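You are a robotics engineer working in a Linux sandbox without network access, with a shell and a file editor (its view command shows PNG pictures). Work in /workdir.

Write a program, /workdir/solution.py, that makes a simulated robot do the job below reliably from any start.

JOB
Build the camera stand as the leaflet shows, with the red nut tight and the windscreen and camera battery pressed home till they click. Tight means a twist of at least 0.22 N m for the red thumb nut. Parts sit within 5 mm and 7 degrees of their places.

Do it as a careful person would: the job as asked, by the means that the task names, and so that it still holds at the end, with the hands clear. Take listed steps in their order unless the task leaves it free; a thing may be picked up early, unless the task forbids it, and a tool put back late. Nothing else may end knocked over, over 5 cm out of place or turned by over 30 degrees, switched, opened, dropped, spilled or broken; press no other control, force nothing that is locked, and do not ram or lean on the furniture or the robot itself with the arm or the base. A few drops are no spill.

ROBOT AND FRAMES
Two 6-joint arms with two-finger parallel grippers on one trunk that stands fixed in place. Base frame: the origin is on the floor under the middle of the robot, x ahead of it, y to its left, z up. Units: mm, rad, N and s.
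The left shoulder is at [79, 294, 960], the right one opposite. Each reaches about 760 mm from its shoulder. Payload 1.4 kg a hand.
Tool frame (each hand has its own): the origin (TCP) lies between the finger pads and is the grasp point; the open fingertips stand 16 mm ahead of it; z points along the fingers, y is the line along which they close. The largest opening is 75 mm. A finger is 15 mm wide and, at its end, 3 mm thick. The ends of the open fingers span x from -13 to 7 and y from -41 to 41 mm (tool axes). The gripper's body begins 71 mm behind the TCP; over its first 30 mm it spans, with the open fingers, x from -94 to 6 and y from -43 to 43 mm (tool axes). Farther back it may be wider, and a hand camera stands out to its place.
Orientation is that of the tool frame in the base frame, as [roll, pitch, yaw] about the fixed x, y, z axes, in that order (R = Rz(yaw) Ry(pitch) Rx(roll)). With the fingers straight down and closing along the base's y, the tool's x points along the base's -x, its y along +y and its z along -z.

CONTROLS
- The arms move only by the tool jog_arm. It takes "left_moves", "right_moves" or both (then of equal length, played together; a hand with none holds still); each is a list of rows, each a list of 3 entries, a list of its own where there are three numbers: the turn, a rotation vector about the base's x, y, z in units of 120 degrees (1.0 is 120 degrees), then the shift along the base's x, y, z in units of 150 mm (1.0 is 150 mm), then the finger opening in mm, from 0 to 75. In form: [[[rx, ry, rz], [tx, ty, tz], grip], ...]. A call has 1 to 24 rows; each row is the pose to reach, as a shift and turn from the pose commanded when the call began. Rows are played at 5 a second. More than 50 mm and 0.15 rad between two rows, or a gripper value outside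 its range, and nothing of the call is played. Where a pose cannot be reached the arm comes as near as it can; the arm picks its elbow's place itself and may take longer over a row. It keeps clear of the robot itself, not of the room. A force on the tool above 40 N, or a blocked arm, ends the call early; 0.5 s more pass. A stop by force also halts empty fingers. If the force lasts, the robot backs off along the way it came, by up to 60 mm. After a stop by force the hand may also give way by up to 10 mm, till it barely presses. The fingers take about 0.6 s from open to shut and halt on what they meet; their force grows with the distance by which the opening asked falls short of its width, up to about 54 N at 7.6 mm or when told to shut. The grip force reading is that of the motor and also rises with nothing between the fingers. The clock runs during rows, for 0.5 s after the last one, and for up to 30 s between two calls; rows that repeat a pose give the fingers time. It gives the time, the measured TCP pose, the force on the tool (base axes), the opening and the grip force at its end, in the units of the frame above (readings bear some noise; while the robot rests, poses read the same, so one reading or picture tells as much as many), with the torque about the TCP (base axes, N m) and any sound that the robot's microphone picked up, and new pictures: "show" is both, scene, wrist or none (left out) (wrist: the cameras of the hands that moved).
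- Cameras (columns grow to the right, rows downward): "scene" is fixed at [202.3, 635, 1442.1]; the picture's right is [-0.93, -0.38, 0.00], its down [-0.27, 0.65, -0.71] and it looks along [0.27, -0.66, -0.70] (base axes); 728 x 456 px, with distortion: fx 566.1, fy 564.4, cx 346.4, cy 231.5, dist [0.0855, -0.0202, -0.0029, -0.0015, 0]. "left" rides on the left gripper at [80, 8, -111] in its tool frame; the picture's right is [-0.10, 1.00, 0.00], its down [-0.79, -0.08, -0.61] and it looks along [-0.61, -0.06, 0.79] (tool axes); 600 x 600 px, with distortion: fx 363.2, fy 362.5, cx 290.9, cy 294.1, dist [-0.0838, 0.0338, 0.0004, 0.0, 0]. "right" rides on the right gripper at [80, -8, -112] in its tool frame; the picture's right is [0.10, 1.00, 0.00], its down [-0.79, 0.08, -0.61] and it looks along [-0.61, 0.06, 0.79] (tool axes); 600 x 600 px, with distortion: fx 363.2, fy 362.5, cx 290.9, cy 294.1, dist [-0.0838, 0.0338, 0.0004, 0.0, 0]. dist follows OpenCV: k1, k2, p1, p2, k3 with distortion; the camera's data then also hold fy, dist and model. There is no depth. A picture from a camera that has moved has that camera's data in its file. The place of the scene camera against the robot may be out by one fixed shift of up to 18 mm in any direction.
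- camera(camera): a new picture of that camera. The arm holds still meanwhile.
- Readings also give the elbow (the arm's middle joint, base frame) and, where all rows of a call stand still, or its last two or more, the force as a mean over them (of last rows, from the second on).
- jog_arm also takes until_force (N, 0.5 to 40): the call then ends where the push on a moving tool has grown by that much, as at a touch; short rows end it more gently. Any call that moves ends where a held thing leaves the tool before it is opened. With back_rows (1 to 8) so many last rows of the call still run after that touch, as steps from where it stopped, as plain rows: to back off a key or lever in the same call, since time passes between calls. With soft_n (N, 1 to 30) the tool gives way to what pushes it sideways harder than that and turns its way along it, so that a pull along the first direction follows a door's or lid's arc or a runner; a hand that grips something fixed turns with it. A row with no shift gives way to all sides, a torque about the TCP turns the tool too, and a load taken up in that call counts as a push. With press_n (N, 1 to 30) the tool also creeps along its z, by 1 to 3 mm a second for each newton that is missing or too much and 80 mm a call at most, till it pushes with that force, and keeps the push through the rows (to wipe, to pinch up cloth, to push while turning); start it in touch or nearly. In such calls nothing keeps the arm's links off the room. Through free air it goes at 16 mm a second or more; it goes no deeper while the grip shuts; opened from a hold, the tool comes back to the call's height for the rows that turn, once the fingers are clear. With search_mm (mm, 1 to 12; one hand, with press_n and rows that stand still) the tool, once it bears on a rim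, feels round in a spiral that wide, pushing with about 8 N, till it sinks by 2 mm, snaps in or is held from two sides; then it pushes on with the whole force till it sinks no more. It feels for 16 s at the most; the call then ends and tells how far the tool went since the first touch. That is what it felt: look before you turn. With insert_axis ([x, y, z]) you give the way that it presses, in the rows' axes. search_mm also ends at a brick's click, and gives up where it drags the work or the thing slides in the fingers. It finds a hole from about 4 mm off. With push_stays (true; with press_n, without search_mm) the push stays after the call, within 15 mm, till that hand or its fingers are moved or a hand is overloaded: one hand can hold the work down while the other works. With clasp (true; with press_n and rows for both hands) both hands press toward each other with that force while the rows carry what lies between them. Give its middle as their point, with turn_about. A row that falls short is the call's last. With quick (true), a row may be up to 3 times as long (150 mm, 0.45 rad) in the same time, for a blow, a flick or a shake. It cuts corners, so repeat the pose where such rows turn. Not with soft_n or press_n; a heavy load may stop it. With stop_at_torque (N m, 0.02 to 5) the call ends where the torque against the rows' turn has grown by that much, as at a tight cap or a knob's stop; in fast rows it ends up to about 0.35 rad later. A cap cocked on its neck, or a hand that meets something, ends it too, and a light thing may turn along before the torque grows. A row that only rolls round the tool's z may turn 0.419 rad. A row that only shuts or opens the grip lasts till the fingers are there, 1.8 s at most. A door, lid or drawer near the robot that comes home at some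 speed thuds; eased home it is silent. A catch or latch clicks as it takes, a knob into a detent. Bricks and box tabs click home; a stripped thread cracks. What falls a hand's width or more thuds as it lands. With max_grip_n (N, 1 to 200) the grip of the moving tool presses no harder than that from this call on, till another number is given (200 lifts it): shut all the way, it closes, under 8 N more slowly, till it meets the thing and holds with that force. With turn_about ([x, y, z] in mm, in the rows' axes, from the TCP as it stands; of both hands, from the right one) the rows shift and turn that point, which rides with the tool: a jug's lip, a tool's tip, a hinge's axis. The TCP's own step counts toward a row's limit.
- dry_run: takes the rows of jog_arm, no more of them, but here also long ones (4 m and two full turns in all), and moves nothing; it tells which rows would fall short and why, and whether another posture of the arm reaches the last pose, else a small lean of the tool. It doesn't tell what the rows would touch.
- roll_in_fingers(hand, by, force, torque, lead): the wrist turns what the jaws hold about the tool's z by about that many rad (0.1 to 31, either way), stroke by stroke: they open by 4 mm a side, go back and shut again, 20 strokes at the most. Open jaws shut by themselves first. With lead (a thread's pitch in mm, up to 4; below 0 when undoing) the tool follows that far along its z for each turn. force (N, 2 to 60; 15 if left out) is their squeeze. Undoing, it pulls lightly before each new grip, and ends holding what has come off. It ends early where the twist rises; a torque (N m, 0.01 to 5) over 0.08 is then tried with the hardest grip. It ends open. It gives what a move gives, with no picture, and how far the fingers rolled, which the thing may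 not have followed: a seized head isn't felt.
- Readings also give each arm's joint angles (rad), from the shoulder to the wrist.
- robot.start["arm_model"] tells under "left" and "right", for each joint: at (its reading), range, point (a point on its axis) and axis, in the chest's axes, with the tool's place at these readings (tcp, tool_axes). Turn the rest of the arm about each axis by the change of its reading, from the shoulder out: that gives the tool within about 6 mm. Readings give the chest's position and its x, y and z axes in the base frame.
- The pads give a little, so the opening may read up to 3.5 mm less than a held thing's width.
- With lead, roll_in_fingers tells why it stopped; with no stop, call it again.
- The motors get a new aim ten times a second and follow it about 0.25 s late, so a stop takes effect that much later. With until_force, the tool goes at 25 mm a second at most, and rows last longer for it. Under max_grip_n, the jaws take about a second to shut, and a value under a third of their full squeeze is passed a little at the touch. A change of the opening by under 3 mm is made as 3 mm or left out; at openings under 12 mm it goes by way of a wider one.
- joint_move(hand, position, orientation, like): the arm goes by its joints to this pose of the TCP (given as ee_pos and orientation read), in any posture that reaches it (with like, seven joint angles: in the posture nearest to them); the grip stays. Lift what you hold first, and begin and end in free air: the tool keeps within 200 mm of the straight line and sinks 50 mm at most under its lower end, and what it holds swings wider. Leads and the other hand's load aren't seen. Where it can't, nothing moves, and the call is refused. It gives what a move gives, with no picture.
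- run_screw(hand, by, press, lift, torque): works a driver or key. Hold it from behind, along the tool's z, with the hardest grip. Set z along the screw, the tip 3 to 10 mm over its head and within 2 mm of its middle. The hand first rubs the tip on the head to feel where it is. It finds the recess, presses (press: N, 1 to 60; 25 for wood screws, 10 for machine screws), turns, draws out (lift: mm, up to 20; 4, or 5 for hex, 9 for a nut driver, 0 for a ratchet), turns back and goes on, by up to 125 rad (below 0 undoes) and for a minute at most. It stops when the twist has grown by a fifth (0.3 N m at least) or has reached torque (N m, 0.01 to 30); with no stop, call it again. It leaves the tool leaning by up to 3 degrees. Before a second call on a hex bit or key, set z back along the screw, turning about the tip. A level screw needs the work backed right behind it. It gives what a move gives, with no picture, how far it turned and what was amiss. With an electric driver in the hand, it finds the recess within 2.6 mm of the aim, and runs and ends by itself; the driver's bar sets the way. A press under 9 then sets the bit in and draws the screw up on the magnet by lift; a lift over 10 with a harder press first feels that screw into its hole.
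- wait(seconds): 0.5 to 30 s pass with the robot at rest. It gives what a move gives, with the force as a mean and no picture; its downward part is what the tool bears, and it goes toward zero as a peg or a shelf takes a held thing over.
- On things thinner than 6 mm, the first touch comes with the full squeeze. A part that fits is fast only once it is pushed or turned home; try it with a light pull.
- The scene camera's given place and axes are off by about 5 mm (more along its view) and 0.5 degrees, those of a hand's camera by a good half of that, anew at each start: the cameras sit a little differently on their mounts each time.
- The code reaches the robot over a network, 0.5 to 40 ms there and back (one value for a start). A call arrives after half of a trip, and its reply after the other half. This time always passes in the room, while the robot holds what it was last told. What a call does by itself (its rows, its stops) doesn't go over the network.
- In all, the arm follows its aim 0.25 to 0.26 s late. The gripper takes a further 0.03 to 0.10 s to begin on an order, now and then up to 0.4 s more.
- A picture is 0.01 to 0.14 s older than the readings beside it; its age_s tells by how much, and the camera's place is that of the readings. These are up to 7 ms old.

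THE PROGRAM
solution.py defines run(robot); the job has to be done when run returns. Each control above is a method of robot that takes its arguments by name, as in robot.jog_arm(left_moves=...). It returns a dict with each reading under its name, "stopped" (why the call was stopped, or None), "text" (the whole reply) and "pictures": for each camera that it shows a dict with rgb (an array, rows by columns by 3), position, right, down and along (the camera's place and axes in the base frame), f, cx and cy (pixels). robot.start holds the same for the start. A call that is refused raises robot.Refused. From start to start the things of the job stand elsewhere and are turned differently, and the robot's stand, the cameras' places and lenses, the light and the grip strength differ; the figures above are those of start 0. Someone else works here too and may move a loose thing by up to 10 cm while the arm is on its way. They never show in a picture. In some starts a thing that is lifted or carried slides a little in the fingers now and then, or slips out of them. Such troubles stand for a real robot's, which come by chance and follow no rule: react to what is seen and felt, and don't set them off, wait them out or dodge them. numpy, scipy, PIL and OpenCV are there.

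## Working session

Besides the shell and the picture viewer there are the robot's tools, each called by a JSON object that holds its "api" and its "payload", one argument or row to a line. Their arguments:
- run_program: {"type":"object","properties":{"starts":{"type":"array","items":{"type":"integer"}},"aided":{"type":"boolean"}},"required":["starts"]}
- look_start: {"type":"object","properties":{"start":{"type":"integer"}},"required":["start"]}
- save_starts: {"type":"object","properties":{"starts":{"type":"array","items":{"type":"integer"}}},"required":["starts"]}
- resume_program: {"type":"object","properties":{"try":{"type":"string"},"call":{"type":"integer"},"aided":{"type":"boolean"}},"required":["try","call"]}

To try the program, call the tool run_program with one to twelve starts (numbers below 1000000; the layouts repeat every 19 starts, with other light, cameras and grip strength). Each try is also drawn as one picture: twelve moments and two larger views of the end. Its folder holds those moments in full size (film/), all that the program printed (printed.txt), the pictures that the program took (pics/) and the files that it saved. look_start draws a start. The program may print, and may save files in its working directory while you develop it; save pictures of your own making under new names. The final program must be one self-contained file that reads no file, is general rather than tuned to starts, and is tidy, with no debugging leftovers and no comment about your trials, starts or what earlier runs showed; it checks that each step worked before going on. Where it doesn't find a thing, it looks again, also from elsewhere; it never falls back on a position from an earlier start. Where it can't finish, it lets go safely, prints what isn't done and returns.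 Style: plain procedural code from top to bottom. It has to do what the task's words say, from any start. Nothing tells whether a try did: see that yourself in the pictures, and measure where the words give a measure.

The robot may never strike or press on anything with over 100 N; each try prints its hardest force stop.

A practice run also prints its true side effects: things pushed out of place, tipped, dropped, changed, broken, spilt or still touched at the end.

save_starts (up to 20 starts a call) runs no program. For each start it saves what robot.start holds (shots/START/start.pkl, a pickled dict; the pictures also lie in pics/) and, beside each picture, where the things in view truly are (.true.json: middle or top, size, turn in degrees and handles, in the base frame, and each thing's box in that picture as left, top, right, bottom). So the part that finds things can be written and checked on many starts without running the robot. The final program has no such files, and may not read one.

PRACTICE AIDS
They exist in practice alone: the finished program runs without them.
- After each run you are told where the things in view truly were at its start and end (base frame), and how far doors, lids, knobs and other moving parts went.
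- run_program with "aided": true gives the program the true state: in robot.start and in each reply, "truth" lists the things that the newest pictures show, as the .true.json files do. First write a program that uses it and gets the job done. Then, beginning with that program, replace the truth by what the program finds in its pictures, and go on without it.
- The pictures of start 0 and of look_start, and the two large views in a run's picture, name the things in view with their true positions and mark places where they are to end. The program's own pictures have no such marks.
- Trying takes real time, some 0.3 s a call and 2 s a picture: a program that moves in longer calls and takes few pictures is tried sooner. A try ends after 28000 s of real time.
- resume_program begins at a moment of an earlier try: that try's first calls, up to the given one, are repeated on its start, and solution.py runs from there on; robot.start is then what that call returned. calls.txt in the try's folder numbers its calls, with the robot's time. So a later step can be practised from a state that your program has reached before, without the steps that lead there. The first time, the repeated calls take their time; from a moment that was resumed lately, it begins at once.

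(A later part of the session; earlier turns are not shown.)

```bash
cd /workdir && cat src/f_motion.py src/g_looking.py
```

```text
# ---------------------------------------------------------------- free room

SHELF = solid([box(-200, 135, -420, 420, 600, 925)])
LINK_RADIUS = 48.0


def place_of(job, b):
    return tool_pose(job.hands[b.hand]) @ b.pose if b.hand else b.pose


def arm_solids(hand, q=None, opening=None, bare=False):
    """The gripper and the links of an arm, each with its pose in the kit frame."""
    T, joints = forward(hand.name, posture(hand) if q is None else q)
    back = inv(kit_pose(hand))
    links = solid([limb(a, b, LINK_RADIUS - 6) for a, b in zip(joints[0], joints[0, 1:])])
    return [(gripper(hand.width if opening is None else opening, bare), back @ T[0]), (links, back)]


def obstacles(job, hand, skip=(), other_arm=True):
    found = [(S, np.eye(4)) for S in (*FIXTURES, LEAFLET, TRAY)] + [(SHELF, inv(kit_pose(hand)))]
    found += [(b.shape, place_of(job, b)) for name, b in job.things.items()
              if name not in skip and b.hand != hand.name]
    return found + (arm_solids(job.hands[OTHER[hand.name]]) if other_arm else [])


def room(points, solids, cap=30.0, floor=True):
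    """For each set of points, their least distance from the solids; the ground counts as a little farther."""
    flat = points.reshape(-1, 3)
    least = np.minimum(flat[:, 2] - ground(flat, 3) + 2.5, cap) if floor else np.full(len(flat), cap)
    x, y, z = np.ascontiguousarray(flat.T)
    for S, pose in solids:
        corners = carry(pose, S.corners)
        low, high = corners.min(0) - cap, corners.max(0) + cap
        near = np.flatnonzero((z < high[2]) & (x > low[0]) & (x < high[0]) & (y > low[1]) & (y < high[1]) & (z > low[2]))
        if len(near):
            least[near] = np.minimum(least[near], distance(S, carry(inv(pose), flat[near])))
    return least.reshape(points.shape[:-1]).min(-1)


def spread_over(poses, points):
    return points @ poses[:, :3, :3].transpose(0, 2, 1) + poses[:, None, :3, 3]


def clearance(hand, q, solids, opening, load=None):
    """How near the arm comes to the solids in each posture."""
    T, joints = forward(hand.name, q)
    back = inv(kit_pose(hand))
    links = np.concatenate([np.linspace(joints[:, k], joints[:, k + 1], n, axis=1)[:, skip:]
                            for k, n, skip in ((0, 6, 3), (1, 7, 1), (2, 3, 1))], 1)
    fingers = np.vstack([points + side * opening / 2 * Y for side, points in FINGER_SKIN.items()])
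    least = np.minimum(room(spread_over(back @ T, fingers), solids), room(spread_over(back @ T, PALM_SKIN), solids, 34) - 4)
    if load is not None:
        least = np.minimum(least, room(spread_over(back @ T, load), solids))
    return np.minimum(least, room(carry(back, links), solids, 30 + LINK_RADIUS) - LINK_RADIUS)


def load_skin(job, hand):
    b = job.things.get(hand.load)
    return None if b is None else carry(b.pose, b.shape.skin[::3])


# ---------------------------------------------------------------- moving

def absorb(job, reply):
    for hand in job.hands.values():
        take_reading(hand, reply)
    job.heard += reply["text"].lower()


def play(job, hand, poses, may_stop=False, **options):
    """Sends the tool through poses, given as they are read. Tells whether it was stopped on the way."""
    for k in range(0, len(poses), 24):
        steps = [apart(hand.aim, T) for T in poses[k:k + 24]]
        rows = [[(s[3:] / np.radians(120)).tolist(), (s[:3] / 150).tolist(), float(hand.grip)] for s in steps]
        reply = job.robot.jog_arm(**{hand.name + "_moves": rows}, **options)
        absorb(job, reply)
        hand.aim = hand.read if reply["stopped"] else poses[k:k + 24][-1]
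        if hand.load and hand.grip == 0 and lost_load(job, hand, reply):
            job.things.pop(hand.load)
            name, hand.load = hand.load, None
            raise Trouble(f"the {name} slipped out of the {hand.name} hand")
        if reply["stopped"]:
            if may_stop:
                return True
            raise Trouble(f"the {hand.name} arm was stopped: {reply['stopped']}")
    return False


def lost_load(job, hand, reply):
    return hand.width < min(2, hand.held_width - 3) or "left the" in str(reply["stopped"])


def steps_to(start, step, length, angle=0.1):
    count = int(max(size(step)[0] / length, np.linalg.norm(step[3:]) / angle)) + 1
    return [shove(start, step * k / count) for k in range(1, count + 1)]


def reading_at(hand, pose):
    q = postures_for(hand, pose)
    if leeway(q)[0] < -0.06:
        raise Trouble(f"a pose is out of the {hand.name} arm's reach")
    return readings_for(hand, q)[0]


def glide(job, hand, pose, length=12.0, hold=1, **options):
    """Moves the tool in a straight line by as much as it is away from the pose."""
    poses = steps_to(hand.aim, apart(hand.read, reading_at(hand, pose)), length)
    return play(job, hand, poses + poses[-1:] * hold, **options)


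def home_in(job, hand, pose, tip):
    """Brings a point that rides with the tool onto its place against the joints' friction, each time from above."""
    goal, lever = reading_at(hand, pose), frame(tip)
    for gain in (0.9, 0.6, 0.5):
        error = apart(hand.read @ lever, goal @ lever)
        if np.linalg.norm(error[:2]) < 0.7 and abs(error[2]) < 2 and size(error)[1] < 1:
            return
        aim = shove(hand.aim @ lever, gain * error) @ inv(lever)
        play(job, hand, steps_to(hand.aim, apart(hand.aim, raised(aim, 12)), 8)
             + [raised(aim, height) for height in (12, 9, 6, 4, 2.5, 1.5, 0.7, 0)])


def set_grip(job, hand, opening, **options):
    hand.grip = opening
    play(job, hand, [hand.aim] * 2, **options)


def between(hand, postures):
    """Closely spaced postures along straight lines in the joints, and how far along each one is."""
    q = [postures[0][None]]
    for a, b in zip(postures, postures[1:]):
        q.append(np.linspace(a, b, int(np.abs((b - a) * [650, 600, 450, 260, 220, 130]).max() / 14) + 2)[1:])
    q = np.vstack(q)
    T = forward(hand.name, q)[0]
    shifts = np.linalg.norm(np.diff(T[:, :3, 3], axis=0), axis=1)
    turns = np.linalg.norm(np.diff(T[:, :3, :3], axis=0), axis=(1, 2)) / np.sqrt(2)
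    return q, np.r_[0, np.cumsum(np.maximum(shifts, 300 * turns) + 1e-6)]


def detours(hand, start, goal):
    """Lists of postures to pass through, the plainest first."""
    def lifted(q, height):
        up = backward(hand.name, raised(forward(hand.name, q)[0][0], height))
        return up[0] if leeway(up)[0] > 0.03 else q - [0, height / 450, 0, 0, 0, 0]

    yield []
    heights = (0, 40, 90, 160, 240)
    for a, b in sorted(((a, b) for a in heights for b in heights), key=sum)[1:]:
        yield [lifted(start, a), lifted(goal, b)]
    chance = np.random.default_rng(0)
    for _ in range(120):
        middle = (start + goal) / 2 + chance.normal(size=6) * [0.4, 0.3, 0.3, 0.4, 0.4, 0.4] - [0, 0.45, 0, 0, 0, 0]
        yield [lifted(start, chance.choice(heights[:3])), middle, lifted(goal, chance.choice(heights[:3]))]


def travel(job, hand, pose, opening=None):
    """Takes the hand to a pose along a way that keeps clear of all that is known, slowly where it is close."""
    start, goal = posture(hand), postures_for(hand, pose)[0]
    solids, load = obstacles(job, hand), load_skin(job, hand)
    opening = hand.grip if opening is None else opening
    wide, best = max(hand.width, opening), None
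    for through in detours(hand, start, goal):
        if through and leeway(np.array(through)).min() < 0:
            continue
        q, along = between(hand, [start, *through, goal])
        free = clearance(hand, q, solids, wide, load)
        needed = np.minimum(20, np.minimum(free[0] - 1 + 0.2 * along, free[-1] - 1 + 0.2 * (along[-1] - along)))
        spare = (free - needed).min()
        if best is None or spare > best[0]:
            best = spare, q, along, free
        if spare >= 0:
            break
    spare, q, along, free = best
    if spare < -8:
        raise Trouble(f"no free way for the {hand.name} arm")
    marks = [0.0]
    while marks[-1] < along[-1]:
        near = free[np.abs(along - marks[-1]) < 40].min()
        marks.append(marks[-1] + min(np.clip(1.3 * near, 10, 36), 12 + 0.6 * marks[-1], 6 + 0.5 * (along[-1] - marks[-1])))
    poses = readings_for(hand, np.array([np.interp(marks[1:], along, angles) for angles in q.T]).T)
    slack = apart(hand.read, hand.aim)
    hand.grip = opening
    play(job, hand, [shove(T, slack * max(0, 0.8 - 0.2 * k)) for k, T in enumerate([*poses, *[poses[-1]] * 2])])
    hand.aim = shove(hand.aim, 0.3 * apart(hand.aim, hand.read))


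def park(job, hand):
    """Takes the hand up and out to its own side."""
    rest = inv(kit_pose(hand)) @ frame((290, 420 * SIDE[hand.name], 1010)) @ spin(Y, 180)
    if size(apart(tool_pose(hand), rest))[0] > 30:
        travel(job, hand, rest)


# ---------------------------------------------------------------- looking

GAZE = unit(np.array([0, -0.33, 1.0]))
BOARD_POINTS = np.array([p for p in level_grid(BOARD, 15, 0).reshape(-1, 3) if not within(PLATE, p, 15)])


def body_pose(V, b):
    return V.tool @ b.pose if b.hand else b.pose


def robot_bodies(job, V):
    """The grippers and links as bodies that may hide things."""
    found = []
    for hand in job.hands.values():
        own = V.hand == hand.name
        (fingers, pose), (links, back) = arm_solids(hand, bare=own)
        found += [body(fingers, np.eye(4), hand.name)] if own else [body(fingers, pose), body(links, back)]
    return found


def things_as_seen(job, views, skip=()):
    own = {V.hand for V in views}
    return [b if b.hand in own else body(b.shape, place_of(job, b)) for name, b in job.things.items()
            if name in PARTS and name not in skip]


def snap(job, hand):
    return view(job.robot.camera(camera=hand.name)["pictures"][hand.name], hand.name)


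def fit_kit(V, others, sigmas, start=np.zeros(6)):
    trial, kit = copy(V), body(KIT, np.eye(4))
    settle([trial], [kit], sigmas, others, start)
    trial.share, trial.seen, trial.met = kit.share, kit.seen, kit.met
    return trial


def look(job, hand, V=None):
    """Takes a picture and finds from the kit's edges where it was taken from."""
    V = V or snap(job, hand)
    expect(hand, V)
    V.robot, others = robot_bodies(job, V), things_as_seen(job, [V])
    best = fit_kit(V, others, (6, 5, 4, 3, 2, 1.5, 1, 1))
    if best.share < 0.72 and best.seen > 80:
        unsure, wide, chance = copy(hand), copy(V), np.random.default_rng(0)
        unsure.doubt = hand.doubt + np.diag(np.r_[np.zeros(18), np.full(6, 0.012 ** 2)])
        expect(unsure, wide)
        for _ in range(14):
            trial = fit_kit(wide, others, (14, 10, 7, 5, 3, 2, 1.5, 1, 1), chance.multivariate_normal(np.zeros(6), wide.doubt))
            if trial.share > best.share + 0.1 and trial.seen > 0.7 * best.seen:
                best, hand.doubt = trial, unsure.doubt if trial.share > 0.55 else hand.doubt
            if best.share > 0.72:
                break
    V.share = best.share
    if best.share > 0.55:
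        learn(hand, best)
        V = best
    board = BOARD_POINTS[in_sight(V, BOARD_POINTS, [(b.shape, body_pose(V, b), 3) for b in V.robot + others])]
    if len(board) > 40 or hand.white is None:
        hand.white = np.median(sample(V.rgb, pixels(V, board)) if len(board) else V.rgb.reshape(-1, 3), 0)
    V.white = hand.white
    return V


def viewpoint(job, hand, points, distances, cost=None, skip=(), keep_off=()):
    """A tool pose from which the hand's camera sees the points; cost rates the directions toward the camera."""
    target = points.mean(0)
    heading, rise, span, roll = (a.ravel() for a in np.meshgrid(
        np.radians(np.arange(0, 360, 15)), np.radians([12, 25, 40, 55, 70]), distances, np.radians(np.arange(0, 360, 30))))
    back = np.c_[np.cos(rise) * np.cos(heading), np.cos(rise) * np.sin(heading), np.sin(rise)]
    level = unit(np.cross(Z, back))
    right = np.cos(roll)[:, None] * level + np.sin(roll)[:, None] * np.cross(back, level)
    lenses = np.tile(np.eye(4), (len(back), 1, 1))
    lenses[:, :3, :3] = np.stack([right, np.cross(right, back), -back], 2) @ np.array([X, np.cross(GAZE, X), GAZE])
    lenses[:, :3, 3] = target + span[:, None] * back
    poses = lenses @ inv(hand.mount)
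    q = postures_for(hand, poses)
    costs = (0.15 * np.linalg.norm(q - posture(hand), axis=1) + 3 * np.maximum(0, 0.35 - leeway(q))
             + 0.004 * np.abs(span - distances[0]) + (0 if cost is None else cost(back)))
    order = [k for k in np.argsort(costs) if leeway(q[k:k + 1])[0] > 0.1][:400]
    solids = obstacles(job, hand) + list(keep_off)
    screens = obstacles(job, hand, (*skip, "unknown"))
    best = None
    for k in order:
        if best is not None and costs[k] > best[0]:
            break
        if clearance(hand, q[k], solids, WIDEST if hand.load is None else hand.width, load_skin(job, hand))[0] < 20:
            continue
        covered = np.any([hidden(S, carry(inv(T), points), carry(inv(T), lenses[k, :3, 3]), 0) for S, T in screens], 0)
        if best is None or costs[k] + 3 * covered.mean() < best[0]:
            best = costs[k] + 3 * covered.mean(), poses[k]
    if best is None:
        raise Trouble(f"the {hand.name} camera finds no place to look from")
    return best[1]


def from_above(back):
    return 3 * (1 - back[:, 2])


def greenness(V):
    r, g, b = V.rgb.transpose(2, 0, 1)
    return np.clip((g - np.maximum(r, b)) / (g + 15), 0, 0.25)


def fit_plate(job, hand, V):
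    """Finds the kit from the plate's green patch in this view, and learns the arm's errors from it."""
    V.tool, V.mount = tool_pose(hand), hand.mount
    green = greenness(V)
    outlines = cv2.findContours((green > 0.11).astype(np.uint8), cv2.RETR_EXTERNAL, cv2.CHAIN_APPROX_NONE)[0]
    patch = shape([*KIT.pieces[:1], painted(box(*PLATE, 0, PLATE_TOP), None, 1000)])
    for outline in sorted(outlines, key=cv2.contourArea, reverse=True)[:2]:
        middle, sides, angle = cv2.minAreaRect(on_level(V, outline[:, 0], PLATE_TOP)[:, :2].astype(np.float32))
        if not (85 < min(sides) < 140 and 150 < max(sides) < 220):
            continue
        heading = (angle + (90 if sides[0] > sides[1] else 0) + 90) % 180 - 90
        trial = copy(hand)
        trial.kit = kit_pose(hand) @ frame((*middle, 0)) @ spin(Z, heading) @ frame((-np.mean(GREEN[:2]), 0, 0))
        rough = copy(V)
        rough.tone = cv2.merge([200 * green] * 3)
        expect(trial, rough)
        settle([rough], [body(patch, np.eye(4))], (20, 15, 10, 6, 4, 3, 2, 1.5),
               [body(gripper(hand.width, True), np.eye(4), hand.name)])
        learn(trial, rough)
        job.hands[hand.name] = trial
        fitted = look(job, trial, V)
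        if fitted.share > 0.6:
            return fitted
        job.hands[hand.name] = hand
    return None


def find_kit(job, name):
    """Lets one hand look over the table till it has the plate well in view."""
    for x, y in ((0, 0), (0, 0), (0, 130), (0, -130), (-90, 0), (90, 0), (0, 250), (0, -250)):
        hand = job.hands[name]
        patch = carry(frame((x - 20, y, PLATE_TOP)), square(50, 80, 0))
        travel(job, hand, viewpoint(job, hand, patch, (400, 450), from_above), WIDEST)
        V = fit_plate(job, hand, snap(job, hand))
        if V:
            return V
    raise Trouble("the stand plate is not to be found")
```

```bash
cd /workdir && cat src/h_finding.py src/i_grasps.py
```

```text
# ---------------------------------------------------------------- finding the parts

WORK_AREA = (-200, 225, -480, 480)
HUES = {"red": (-6, 20), "orange": (-53, 15), "yellow": (-78, 13), "blue": (138, 25)}
PAST_THE_EDGE = box(-600, -186, -900, 900, -60, TABLE_TOP)
PLAIN = ("silver", "white")
RESTING = (3, 3, 2, 5, 5, 8)


def colour_map(V, colour):
    """From 1 where the picture has this colour to -1 where it has not."""
    if colour not in V.maps:
        r, g, b = np.log((V.rgb + 4) / (V.white + 4).astype(np.float32)).transpose(2, 0, 1)
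        strength, light = np.hypot(r - g, b - g), np.maximum(np.maximum(r, g), b)
        if colour in HUES:
            hue, width = HUES[colour]
            value = np.minimum((strength - 0.33) / 0.1, (width - np.abs(np.degrees(np.arctan2(b - g, r - g)) - hue)) / 6)
        elif colour == "dark":
            value = np.minimum((-0.52 - light) / 0.12, (0.3 - strength) / 0.08)
        elif colour == "light":
            value = np.maximum((light + 0.6) / 0.12, (strength - 0.17) / 0.06)
        else:
            usual = cv2.medianBlur(np.clip(80 * light + 160, 0, 255).astype(np.uint8), 75)
            odd = np.maximum(np.abs(light - (usual - 160.0) / 80), cv2.medianBlur(np.uint8(100 * np.minimum(strength, 2)), 75) / 300)
            value = np.minimum((odd - 0.1) / 0.06, (0.25 - strength) / 0.08)
        V.maps[colour] = np.clip(value, -1, 1).astype(np.float32)
    return V.maps[colour]


def outline(V, piece, pose):
    """The outline of a convex piece in the picture, or None."""
    corners = np.vstack([piece["low"], piece["high"]]) if "planes" in piece else piece["edges"][:, 0]
    points = carry(inv(lens_pose(V)) @ pose, corners)
    points = points[points[:, 2] > 20]
    return cv2.convexHull(np.round(project(V, points)).astype(np.int32)) if len(points) > 2 else None


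def unexplained(V, colour, others):
    """1 where the picture may show a part of this colour, 0 where something known stands."""
    mask = np.ones(V.rgb.shape[:2], np.float32)
    known = [(p, np.eye(4)) for p in KIT.pieces[3:]]
    if colour not in HUES:
        for piece, value in ((PAST_THE_EDGE, 0), (KIT.pieces[2], 0), (KIT.pieces[0], 1)):
            edge = np.concatenate([np.linspace(a, b, 12) for a, b in piece["edges"][:, :2]])
            polygon = outline(V, dict(edges=edge[:, None]), np.eye(4))
            if polygon is not None:
                cv2.fillConvexPoly(mask, polygon, value)
    for piece, pose in known + [(p, body_pose(V, b)) for b in V.robot + others for p in b.shape.pieces]:
        polygon = outline(V, piece, pose) if "planes" in piece else None
        if polygon is not None:
            cv2.fillConvexPoly(mask, polygon, 0)
    return cv2.erode(mask, np.ones((5, 5)))


def figure(V, S, pose):
    """The part as the view would show it: 1 for its colour, 2 for a light patch; and where that cut-out lies."""
    eye = carry(inv(pose), lens_pose(V)[:3, 3])
    polygons = [(outline(V, p, pose), 1 if "planes" in p else 2) for p in S.pieces if p.get("colour") == S.colour
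                or p.get("colour") == "light" and unit(eye - p["edges"][0, 0]) @ p["edges"][0, 2] > 0.15]
    if any(polygon is None for polygon, _ in polygons):
        return None, None
    x, y, width, height = cv2.boundingRect(np.vstack([polygon for polygon, _ in polygons]))
    if max(width, height) > 900:
        return None, None
    drawing = np.zeros((height, width), np.uint8)
    for polygon, value in polygons:
        cv2.fillConvexPoly(drawing, polygon - (x, y), value)
    return drawing, np.array([x, y])


def cut_out(image, corner, shape_):
    return cv2.warpAffine(image, np.c_[np.eye(2), -corner], shape_[::-1], flags=cv2.INTER_NEAREST)


def colour_match(V, S, pose, mask):
    """The area in mm2 that has the expected colour less that which has not, and the whole area in view."""
    drawing, corner = figure(V, S, pose)
    if drawing is None:
        return 0.0, 0.0
    weight = cut_out(mask, corner, drawing.shape) * (np.linalg.norm(
        carry(pose, S.middle) - lens_pose(V)[:3, 3]) / V.lens[0, 0]) ** 2
    match = sum((cut_out(colour_map(V, colour), corner, drawing.shape) * weight)[drawing == value].sum()
                for value, colour in ((1, S.colour), (2, "light")))
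    return match, weight[drawing > 0].sum()


def seeds(S, views, masks):
    """The places with most of the part's colour, each with the view that shows it best."""
    grid = level_grid(WORK_AREA, 5, carry(S.rests[0], S.core)[2])
    flat = grid.reshape(-1, 3)
    maps = [(sample(cv2.GaussianBlur((colour_map(V, S.colour) + 0.7) * mask, (0, 0), 9), pixels(V, flat))
             * in_sight(V, flat, [])).reshape(grid.shape[:2]) for V, mask in zip(views, masks)]
    total = np.sum(maps, 0) * ~within(TRAY_AREA, grid, -10) * np.where(grid[..., 0] > BOARD[1], 0.6, 1)
    for _ in range(5):
        k = np.unravel_index(total.argmax(), total.shape)
        if total[k] < 0.25:
            return
        total[np.linalg.norm(grid - grid[k], axis=2) < 45] = 0
        yield grid[k], int(np.argmax([m[k] / np.linalg.norm(lens_pose(V)[:3, 3] - grid[k]) ** 0.3
                                      for m, V in zip(maps, views)]))


def guesses(S, V, mask, seed):
    """Ways in which the part could lie near a seed, by how well its outline covers its colour."""
    evidence, level, spot, found = colour_map(V, S.colour) * mask, float(ground(seed)), pixels(V, seed), []
    patch = np.maximum(evidence, colour_map(V, "light") * mask * 0.5)
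    for rest in S.rests:
        for yaw in range(0, 360, 10):
            pose = spin(Z, yaw) @ rest
            core = carry(pose, S.core)
            drawing, corner = figure(V, S, frame(on_level(V, spot, level + core[2])[0] - core) @ pose)
            if drawing is None:
                continue
            pad = max(drawing.shape) * 2 // 3
            window = np.add(drawing.shape, 2 * pad).tolist()
            match = sum(cv2.matchTemplate(cut_out(image, corner - pad, window), np.float32(drawing == value), cv2.TM_CCORR)
                        for value, image in ((1, evidence), (2, patch)) if (drawing == value).any())
            _, score, _, shift = cv2.minMaxLoc(match)
            there = on_level(V, spot + shift - pad, level + core[2])[0]
            found.append((score, frame(there - core + (ground(there) - level) * Z) @ pose))
    kept, top = [], max([score for score, _ in found], default=0)
    for score, pose in sorted(found, key=lambda f: -f[0]):
        if score > 0.6 * top and len(kept) < 5 and not any(alike(S, pose, T) for T in kept):
            kept.append(pose)
    return kept


def alike(S, A, B):
    """Whether the part's coloured body has about the same outline in two poses."""
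    return (np.linalg.norm(carry(A, S.core) - carry(B, S.core)) < 15
            and any(size(apart(nearest_turn(S, A @ T, B), B))[1] < 15 for T in S.twins))


def nearest_turn(S, pose, aim):
    """Of the poses in which the part looks as in this one, the one turned most like aim."""
    best = max((pose @ T for T in S.turns), key=lambda T: np.trace(T[:3, :3].T @ aim[:3, :3]))
    if S.round:
        D = best[:3, :3].T @ aim[:3, :3]
        best = best @ spin(Z, np.degrees(np.arctan2(D[1, 0] - D[0, 1], D[0, 0] + D[1, 1])))
    return best


def offset(S, pose, aim):
    """How many mm and degrees a part is from where it should be."""
    pose = nearest_turn(S, pose, aim)
    return np.linalg.norm(carry(pose, S.middle) - carry(aim, S.middle)), size(apart(pose, aim))[1]


def twins(S, pose):
    """The other poses in which the part's coloured body fills the same room."""
    found = [pose]
    for T in S.twins:
        if all(differ(S, pose @ T, other, 6, 25) for other in found) and carry(pose @ T, S.corners)[:, 2].min() > -15:
            found.append(pose @ T)
    return found[1:]


def differ(S, A, B, mm, degrees):
    shift, angle = offset(S, A, B)
    return shift > mm or angle > degrees


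def rate(S, pose, views, masks, others, spread=RESTING):
    """Fits a guess to the views that show it and tells how well it agrees with them."""
    used = [k for k, V in enumerate(views) if in_sight(V, carry(pose, S.skin[::20]), [
        (b.shape, body_pose(V, b), 0) for b in V.robot]).mean() > 0.3]
    b = body(S, pose, spread=spread)
    b.score, b.share, b.match, b.seen = -np.inf, 0, 0, 0
    if used:
        settle([copy(views[k]) for k in used], [b], (4, 3, 3, 2, 1.5, 1, 1), [body(KIT, np.eye(4)), *others])
        match, area = np.sum([colour_match(views[k], S, b.pose, masks[k]) for k in used], 0)
        usual = max(np.abs(T[2, :3] - b.pose[2, :3]).max() < 0.5 for T in [S.rests[0] @ T for T in S.turns] + [np.eye(4)])
        b.match = match / max(area, 1)
        b.score = b.met - 0.55 * b.seen + match / (40 if S.colour in PLAIN else 12) + 15 * usual
    return b


def plausible(b):
    if b.shape.colour in PLAIN:
        return b.share > 0.6 and b.seen > 50
    return b.share > 0.52 and b.match > 0.25 and b.seen > 30


def search(job, name, views, hints=()):
    """All the ways in which the views allow the part to lie, the best first."""
    S, others = PARTS[name], things_as_seen(job, [], (name,))
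    masks = [unexplained(V, S.colour, others) for V in views]
    found = [rate(S, pose, views, masks, others, (1.5, 1.5, 2, 2, 2, 3)) for pose in hints]
    for seed, k in seeds(S, views, masks):
        if any(plausible(b) and b.share > 0.72 for b in found):
            break
        first = sorted((rate(S, pose, views, masks, others) for pose in guesses(S, views[k], masks[k], seed)),
                       key=lambda b: -b.score)
        found += first
        for b in first[:2]:
            found += [rate(S, pose, views, masks, others) for pose in twins(S, b.pose)]
    found = sorted(filter(plausible, found), key=lambda b: -b.score)
    return [b for k, b in enumerate(found) if all(differ(S, b.pose, o.pose, 6, 25) for o in found[:k])]


def holder_poses(S):
    return [frame(S.holder[:3]) @ T for T in about_z(4 if len(S.turns) == 1 else 1)] if S.holder else []


# ---------------------------------------------------------------- choosing grasps

FINGERTIP, APPROACH, REGRASP = 15.7, 45.0, 3.0


def backed(T, length):
    return T @ frame((0, 0, -length))


def opened(width, by=15):
    return min(width + by, WIDEST)


def grasps_of(S):
    """The tool poses, in the part's frame, in which the fingers hold the part and touch it nowhere else."""
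    if not hasattr(S, "grasps"):
        rows = []
        for point, axis, width, cost in S.grips:
            across = np.roll(axis, 1)
            middle = frame(point, np.c_[np.cross(axis, across), axis, across])
            shut, wide = gripper(width + 1), gripper(opened(width))
            for angle, flip, (beyond, extra) in product(range(0, 360, 15), (0, 180), ((13, 0), (8, 0.2), (3, 0.7))):
                T = backed(middle @ spin(Y, angle) @ spin(Z, flip), FINGERTIP - beyond)
                points = carry(inv(T), S.skin[::2])
                if distance(shut, points).min() > 0 and distance(wide, np.vstack([points, points + 20 * Z])).min() > 2.5:
                    rows.append((T, width, cost + extra))
        S.grasps = grasp_list(*zip(*rows))
    return S.grasps


def grasp_list(poses, widths, costs):
    return SimpleNamespace(poses=np.array(poses), widths=np.array(widths, float), costs=np.array(costs, float))


def lowest(tools):
    return (tools[:, 2, :3] @ OUTERMOST.T).min(1) + tools[:, 2, 3]


def tool_costs(hand, tools, widths, lift, solids, by=15):
    """What it costs to come to these tool poses from behind and to rise from them; inf where it cannot be done."""
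    costs = np.full(len(tools), np.inf)
    i = np.flatnonzero((tools[:, 2, 2] < 0.5) & (lowest(tools) > TABLE_TOP))
    postures = [postures_for(hand, T) for T in (tools[i], backed(tools[i], APPROACH), raised(tools[i], lift))]
    margin = np.min([leeway(q) for q in postures], 0)
    postures.append((2 * postures[0] + postures[1]) / 3)
    for width in set(widths[i[margin > 0.07]]):
        k = np.flatnonzero((margin > 0.07) & (widths[i] == width))
        if solids is None:
            free = room(spread_over(tools[i[k]], gripper(opened(width, by)).corners), [])
        else:
            free = np.min([clearance(hand, q[k], solids, opened(width, by)) for q in postures], 0)
        costs[i[k]] = np.where(free > 3.5, 3 * np.maximum(0, 0.3 - margin[k]) + 0.2 * np.maximum(0, 7 - free), np.inf)
    return costs


def access(hand, S, grasps, pose, lift, solids=None, by=15):
    """What each grasp costs with the part at this pose, and the turn of the part that suits it best."""
    turns = np.array(S.turns)
    tools = (pose @ turns[:, None] @ grasps.poses).reshape(-1, 4, 4)
    costs = tool_costs(hand, tools, np.tile(grasps.widths, len(turns)), lift, solids, by).reshape(len(turns), -1)
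    return costs.min(0), turns[costs.argmin(0)]


def seat_of(job, name):
    S = PARTS[name]
    return S.seat if S.base == "kit" else job.things[S.base].pose @ S.seat


def lift_for(job, name):
    """How far a part has to rise to be clear of its holder or its seat."""
    S, pose = PARTS[name], job.things[name].pose
    if S.holder and np.linalg.norm(carry(pose, S.middle)[:2] - S.holder[:2]) < 10 and abs(pose[2, 2]) > 0.9:
        return S.holder[3] + 18
    if (S.base == "kit" or S.base in job.things) and offset(S, pose, seat_of(job, name))[0] < S.depth + 5:
        return S.depth + 18
    return 30.0


def resting_poses(job, name):
    """Poses in which a part may be set down: on the plate or the board, far from all else."""
    S, left = PARTS[name], job.hands["left"]
    spots = level_grid(BOARD, 10, 0).reshape(-1, 3)
    spots[:, 2] = ground(spots)
    reach = S.radius + 6
    flat = within(PLATE, spots, -reach) | (within(BOARD, spots, -reach) & ~within(PLATE, spots, reach))
    spots = spots[flat]
    free = room(spots[:, None] + np.outer([15, 60, 120, 170], Z), obstacles(job, left, (name,), False), 110, False)
    score = np.where(free > reach + 12, free - 0.25 * np.linalg.norm(carry(kit_pose(left), spots)[:, :2] - (370, 0), axis=1),
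                     -np.inf)
    poses = []
    for _ in range(4):
        if score.max() > -np.inf:
            spot = spots[score.argmax()]
            score[np.linalg.norm(spots - spot, axis=1) < 110] = -np.inf
            poses += [frame(spot) @ T @ rest for rest in S.rests[:S.firm] for T in about_z(12)]
    return poses


def meeting_poses(job, S):
    """Poses over the table in which a part might be passed from hand to hand."""
    chance, count = np.random.default_rng(0), 40000
    poses = np.tile(np.eye(4), (count, 1, 1))
    poses[:, :3, :3] = Rotation.random(count, chance).as_matrix()
    poses[:, :3, 3] = chance.uniform((-155, -240, 60), (-70, 240, 220), (count, 3)) - kit_pose(job.hands["left"])[1, 3] * Y
    return poses @ frame(-S.middle)


def hand_gaps(giver, width, takers):
    """The gap between one gripper that holds a part and the other as it comes to each of these grasps."""
    gaps = np.zeros(len(takers.poses))
    for taker_width in set(takers.widths):
        k = takers.widths == taker_width
        poses = np.concatenate([inv(giver) @ backed(takers.poses[k], length) for length in (0, 20)])
        first, second = opened(width, 10), opened(taker_width, 12)
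        gaps[k] = np.minimum(room(spread_over(poses, gripper_skin(second)[::3]), [(gripper(first), np.eye(4))], 25, False),
                             room(spread_over(inv(poses), gripper_skin(first)[::3]), [(gripper(second), np.eye(4))], 25, False)
                             ).reshape(2, -1).min(0)
    return gaps


def varied(grasps, costs, count):
    """The cheapest grasps that are not much like each other."""
    costs, chosen = costs.copy(), []
    while len(chosen) < count and costs.min() < np.inf:
        chosen.append(costs.argmin())
        T = grasps.poses[chosen[-1]]
        costs[(np.linalg.norm(grasps.poses[:, :3, 3] - T[:3, 3], axis=1) < 7)
              & ((grasps.poses[:, :3, :3] * T[:3, :3]).sum((1, 2)) > 2.9)] = np.inf
    return chosen


def meeting_costs(hand, meetings, grasp):
    costs, way = np.full(len(meetings), np.inf), meetings[:, :3, :3] @ grasp[:3, 2]
    i = np.flatnonzero((way[:, 0] > -0.6) & (way[:, 1] * SIDE[hand.name] < 0.3) & (way[:, 2] < 0.5))
    tools = meetings[i] @ grasp
    margin = leeway(postures_for(hand, tools))
    i, tools, margin = i[margin > 0.08], tools[margin > 0.08], margin[margin > 0.08]
    margin = np.minimum(margin, leeway(postures_for(hand, backed(tools, APPROACH))))
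    costs[i] = np.where((margin > 0.08) & (lowest(tools) > 20), 3 * np.maximum(0, 0.3 - margin), np.inf)
    return costs


def handovers(job, S, giver, held, chosen, grasps, values):
    """Ways to pass a part on from the chosen grasps, each a cost, both grasps and the meeting pose."""
    taker = job.hands[OTHER[giver.name]]
    turns = S.turns[::max(1, len(S.turns) // 4)]
    good = varied(grasps, values + grasps.costs, 100 // len(turns))
    if not good or not chosen:
        return []
    takers = grasp_list([T @ grasps.poses[k] for k in good for T in turns], np.repeat(grasps.widths[good], len(turns)),
                        np.repeat((values + grasps.costs)[good], len(turns)))
    meetings, ways = meeting_poses(job, S), []
    taking = np.array([meeting_costs(taker, meetings, T) for T in takers.poses])
    for k in chosen:
        giving = meeting_costs(giver, meetings, held.poses[k]) + 0.002 * meetings[:, 2, 3]
        i = np.flatnonzero(giving < np.inf)
        gaps = hand_gaps(held.poses[k], held.widths[k], takers)
        costs = taking[:, i] + giving[i] + np.where(gaps > 5, takers.costs + 0.1 * np.maximum(0, 20 - gaps), np.inf)[:, None]
        ways += [(costs[j, m] + REGRASP, k, takers.poses[j], takers.widths[j], meetings[i[m]])
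                 for j, m in np.argwhere(costs < min(costs.min(initial=99) + 1.5, 99))]
    return sorted(ways, key=lambda way: way[0])


def seating_costs(job, name, grasps):
    S = PARTS[name]
    return {hand.name: access(hand, S, grasps, raised(seat_of(job, name), S.slack), S.depth + 20 - S.slack,
                              obstacles(job, hand, (name,), False), 8) for hand in job.hands.values()}


def with_regrasp(job, name, grasps, values, wanted):
    """What finishing costs from each grasp if the part may first be set down or handed over once more."""
    S, better = PARTS[name], {side: costs.copy() for side, costs in values.items()}
    for pose in resting_poses(job, name):
        costs = {side: access(hand, S, grasps, pose, 30)[0] for side, hand in job.hands.items()}
        onward = min((costs[side] + grasps.costs + values[side]).min() for side in HANDS) + REGRASP
        better = {side: np.minimum(better[side], costs[side] + onward) for side in HANDS}
    for side, hand in job.hands.items():
        for cost, k, *_ in handovers(job, S, hand, grasps, varied(grasps, wanted[side], 60), grasps, values[OTHER[side]]):
            better[side][k] = min(better[side][k], cost)
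    return better


def choose_pick(job, name):
    """The hand, the grasp and its width with which to pick a part up, and the part's pose for that grasp."""
    b, S = job.things[name], PARTS[name]
    grasps, lift = grasps_of(S), lift_for(job, name)
    if S.round and abs(b.pose[2, 2]) < 0.9:
        b.pose = b.pose @ spin(Z, np.degrees(np.arctan2(b.pose[2, 1], b.pose[2, 0])))
    picks = {side: access(hand, S, grasps, b.pose, lift, obstacles(job, hand, (name,), False))
             for side, hand in job.hands.items()}
    first = {side: picks[side][0] + grasps.costs for side in HANDS}
    values = {side: costs for side, (costs, _) in seating_costs(job, name, grasps).items()}
    for regrasps in range(3):
        side = min(HANDS, key=lambda side: (first[side] + values[side]).min())
        k = (first[side] + values[side]).argmin()
        if first[side][k] + values[side][k] < REGRASP * (regrasps + 1.5) or regrasps == 2:
            break
        values = with_regrasp(job, name, grasps, values, first)
    if first[side][k] + values[side][k] == np.inf:
        raise Trouble(f"no grasp leads the {name} to its place")
    b.pose = b.pose @ picks[side][1][k]
    return job.hands[side], grasps.poses[k], grasps.widths[k], (regrasps, first[side][k], values[side][k])
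```

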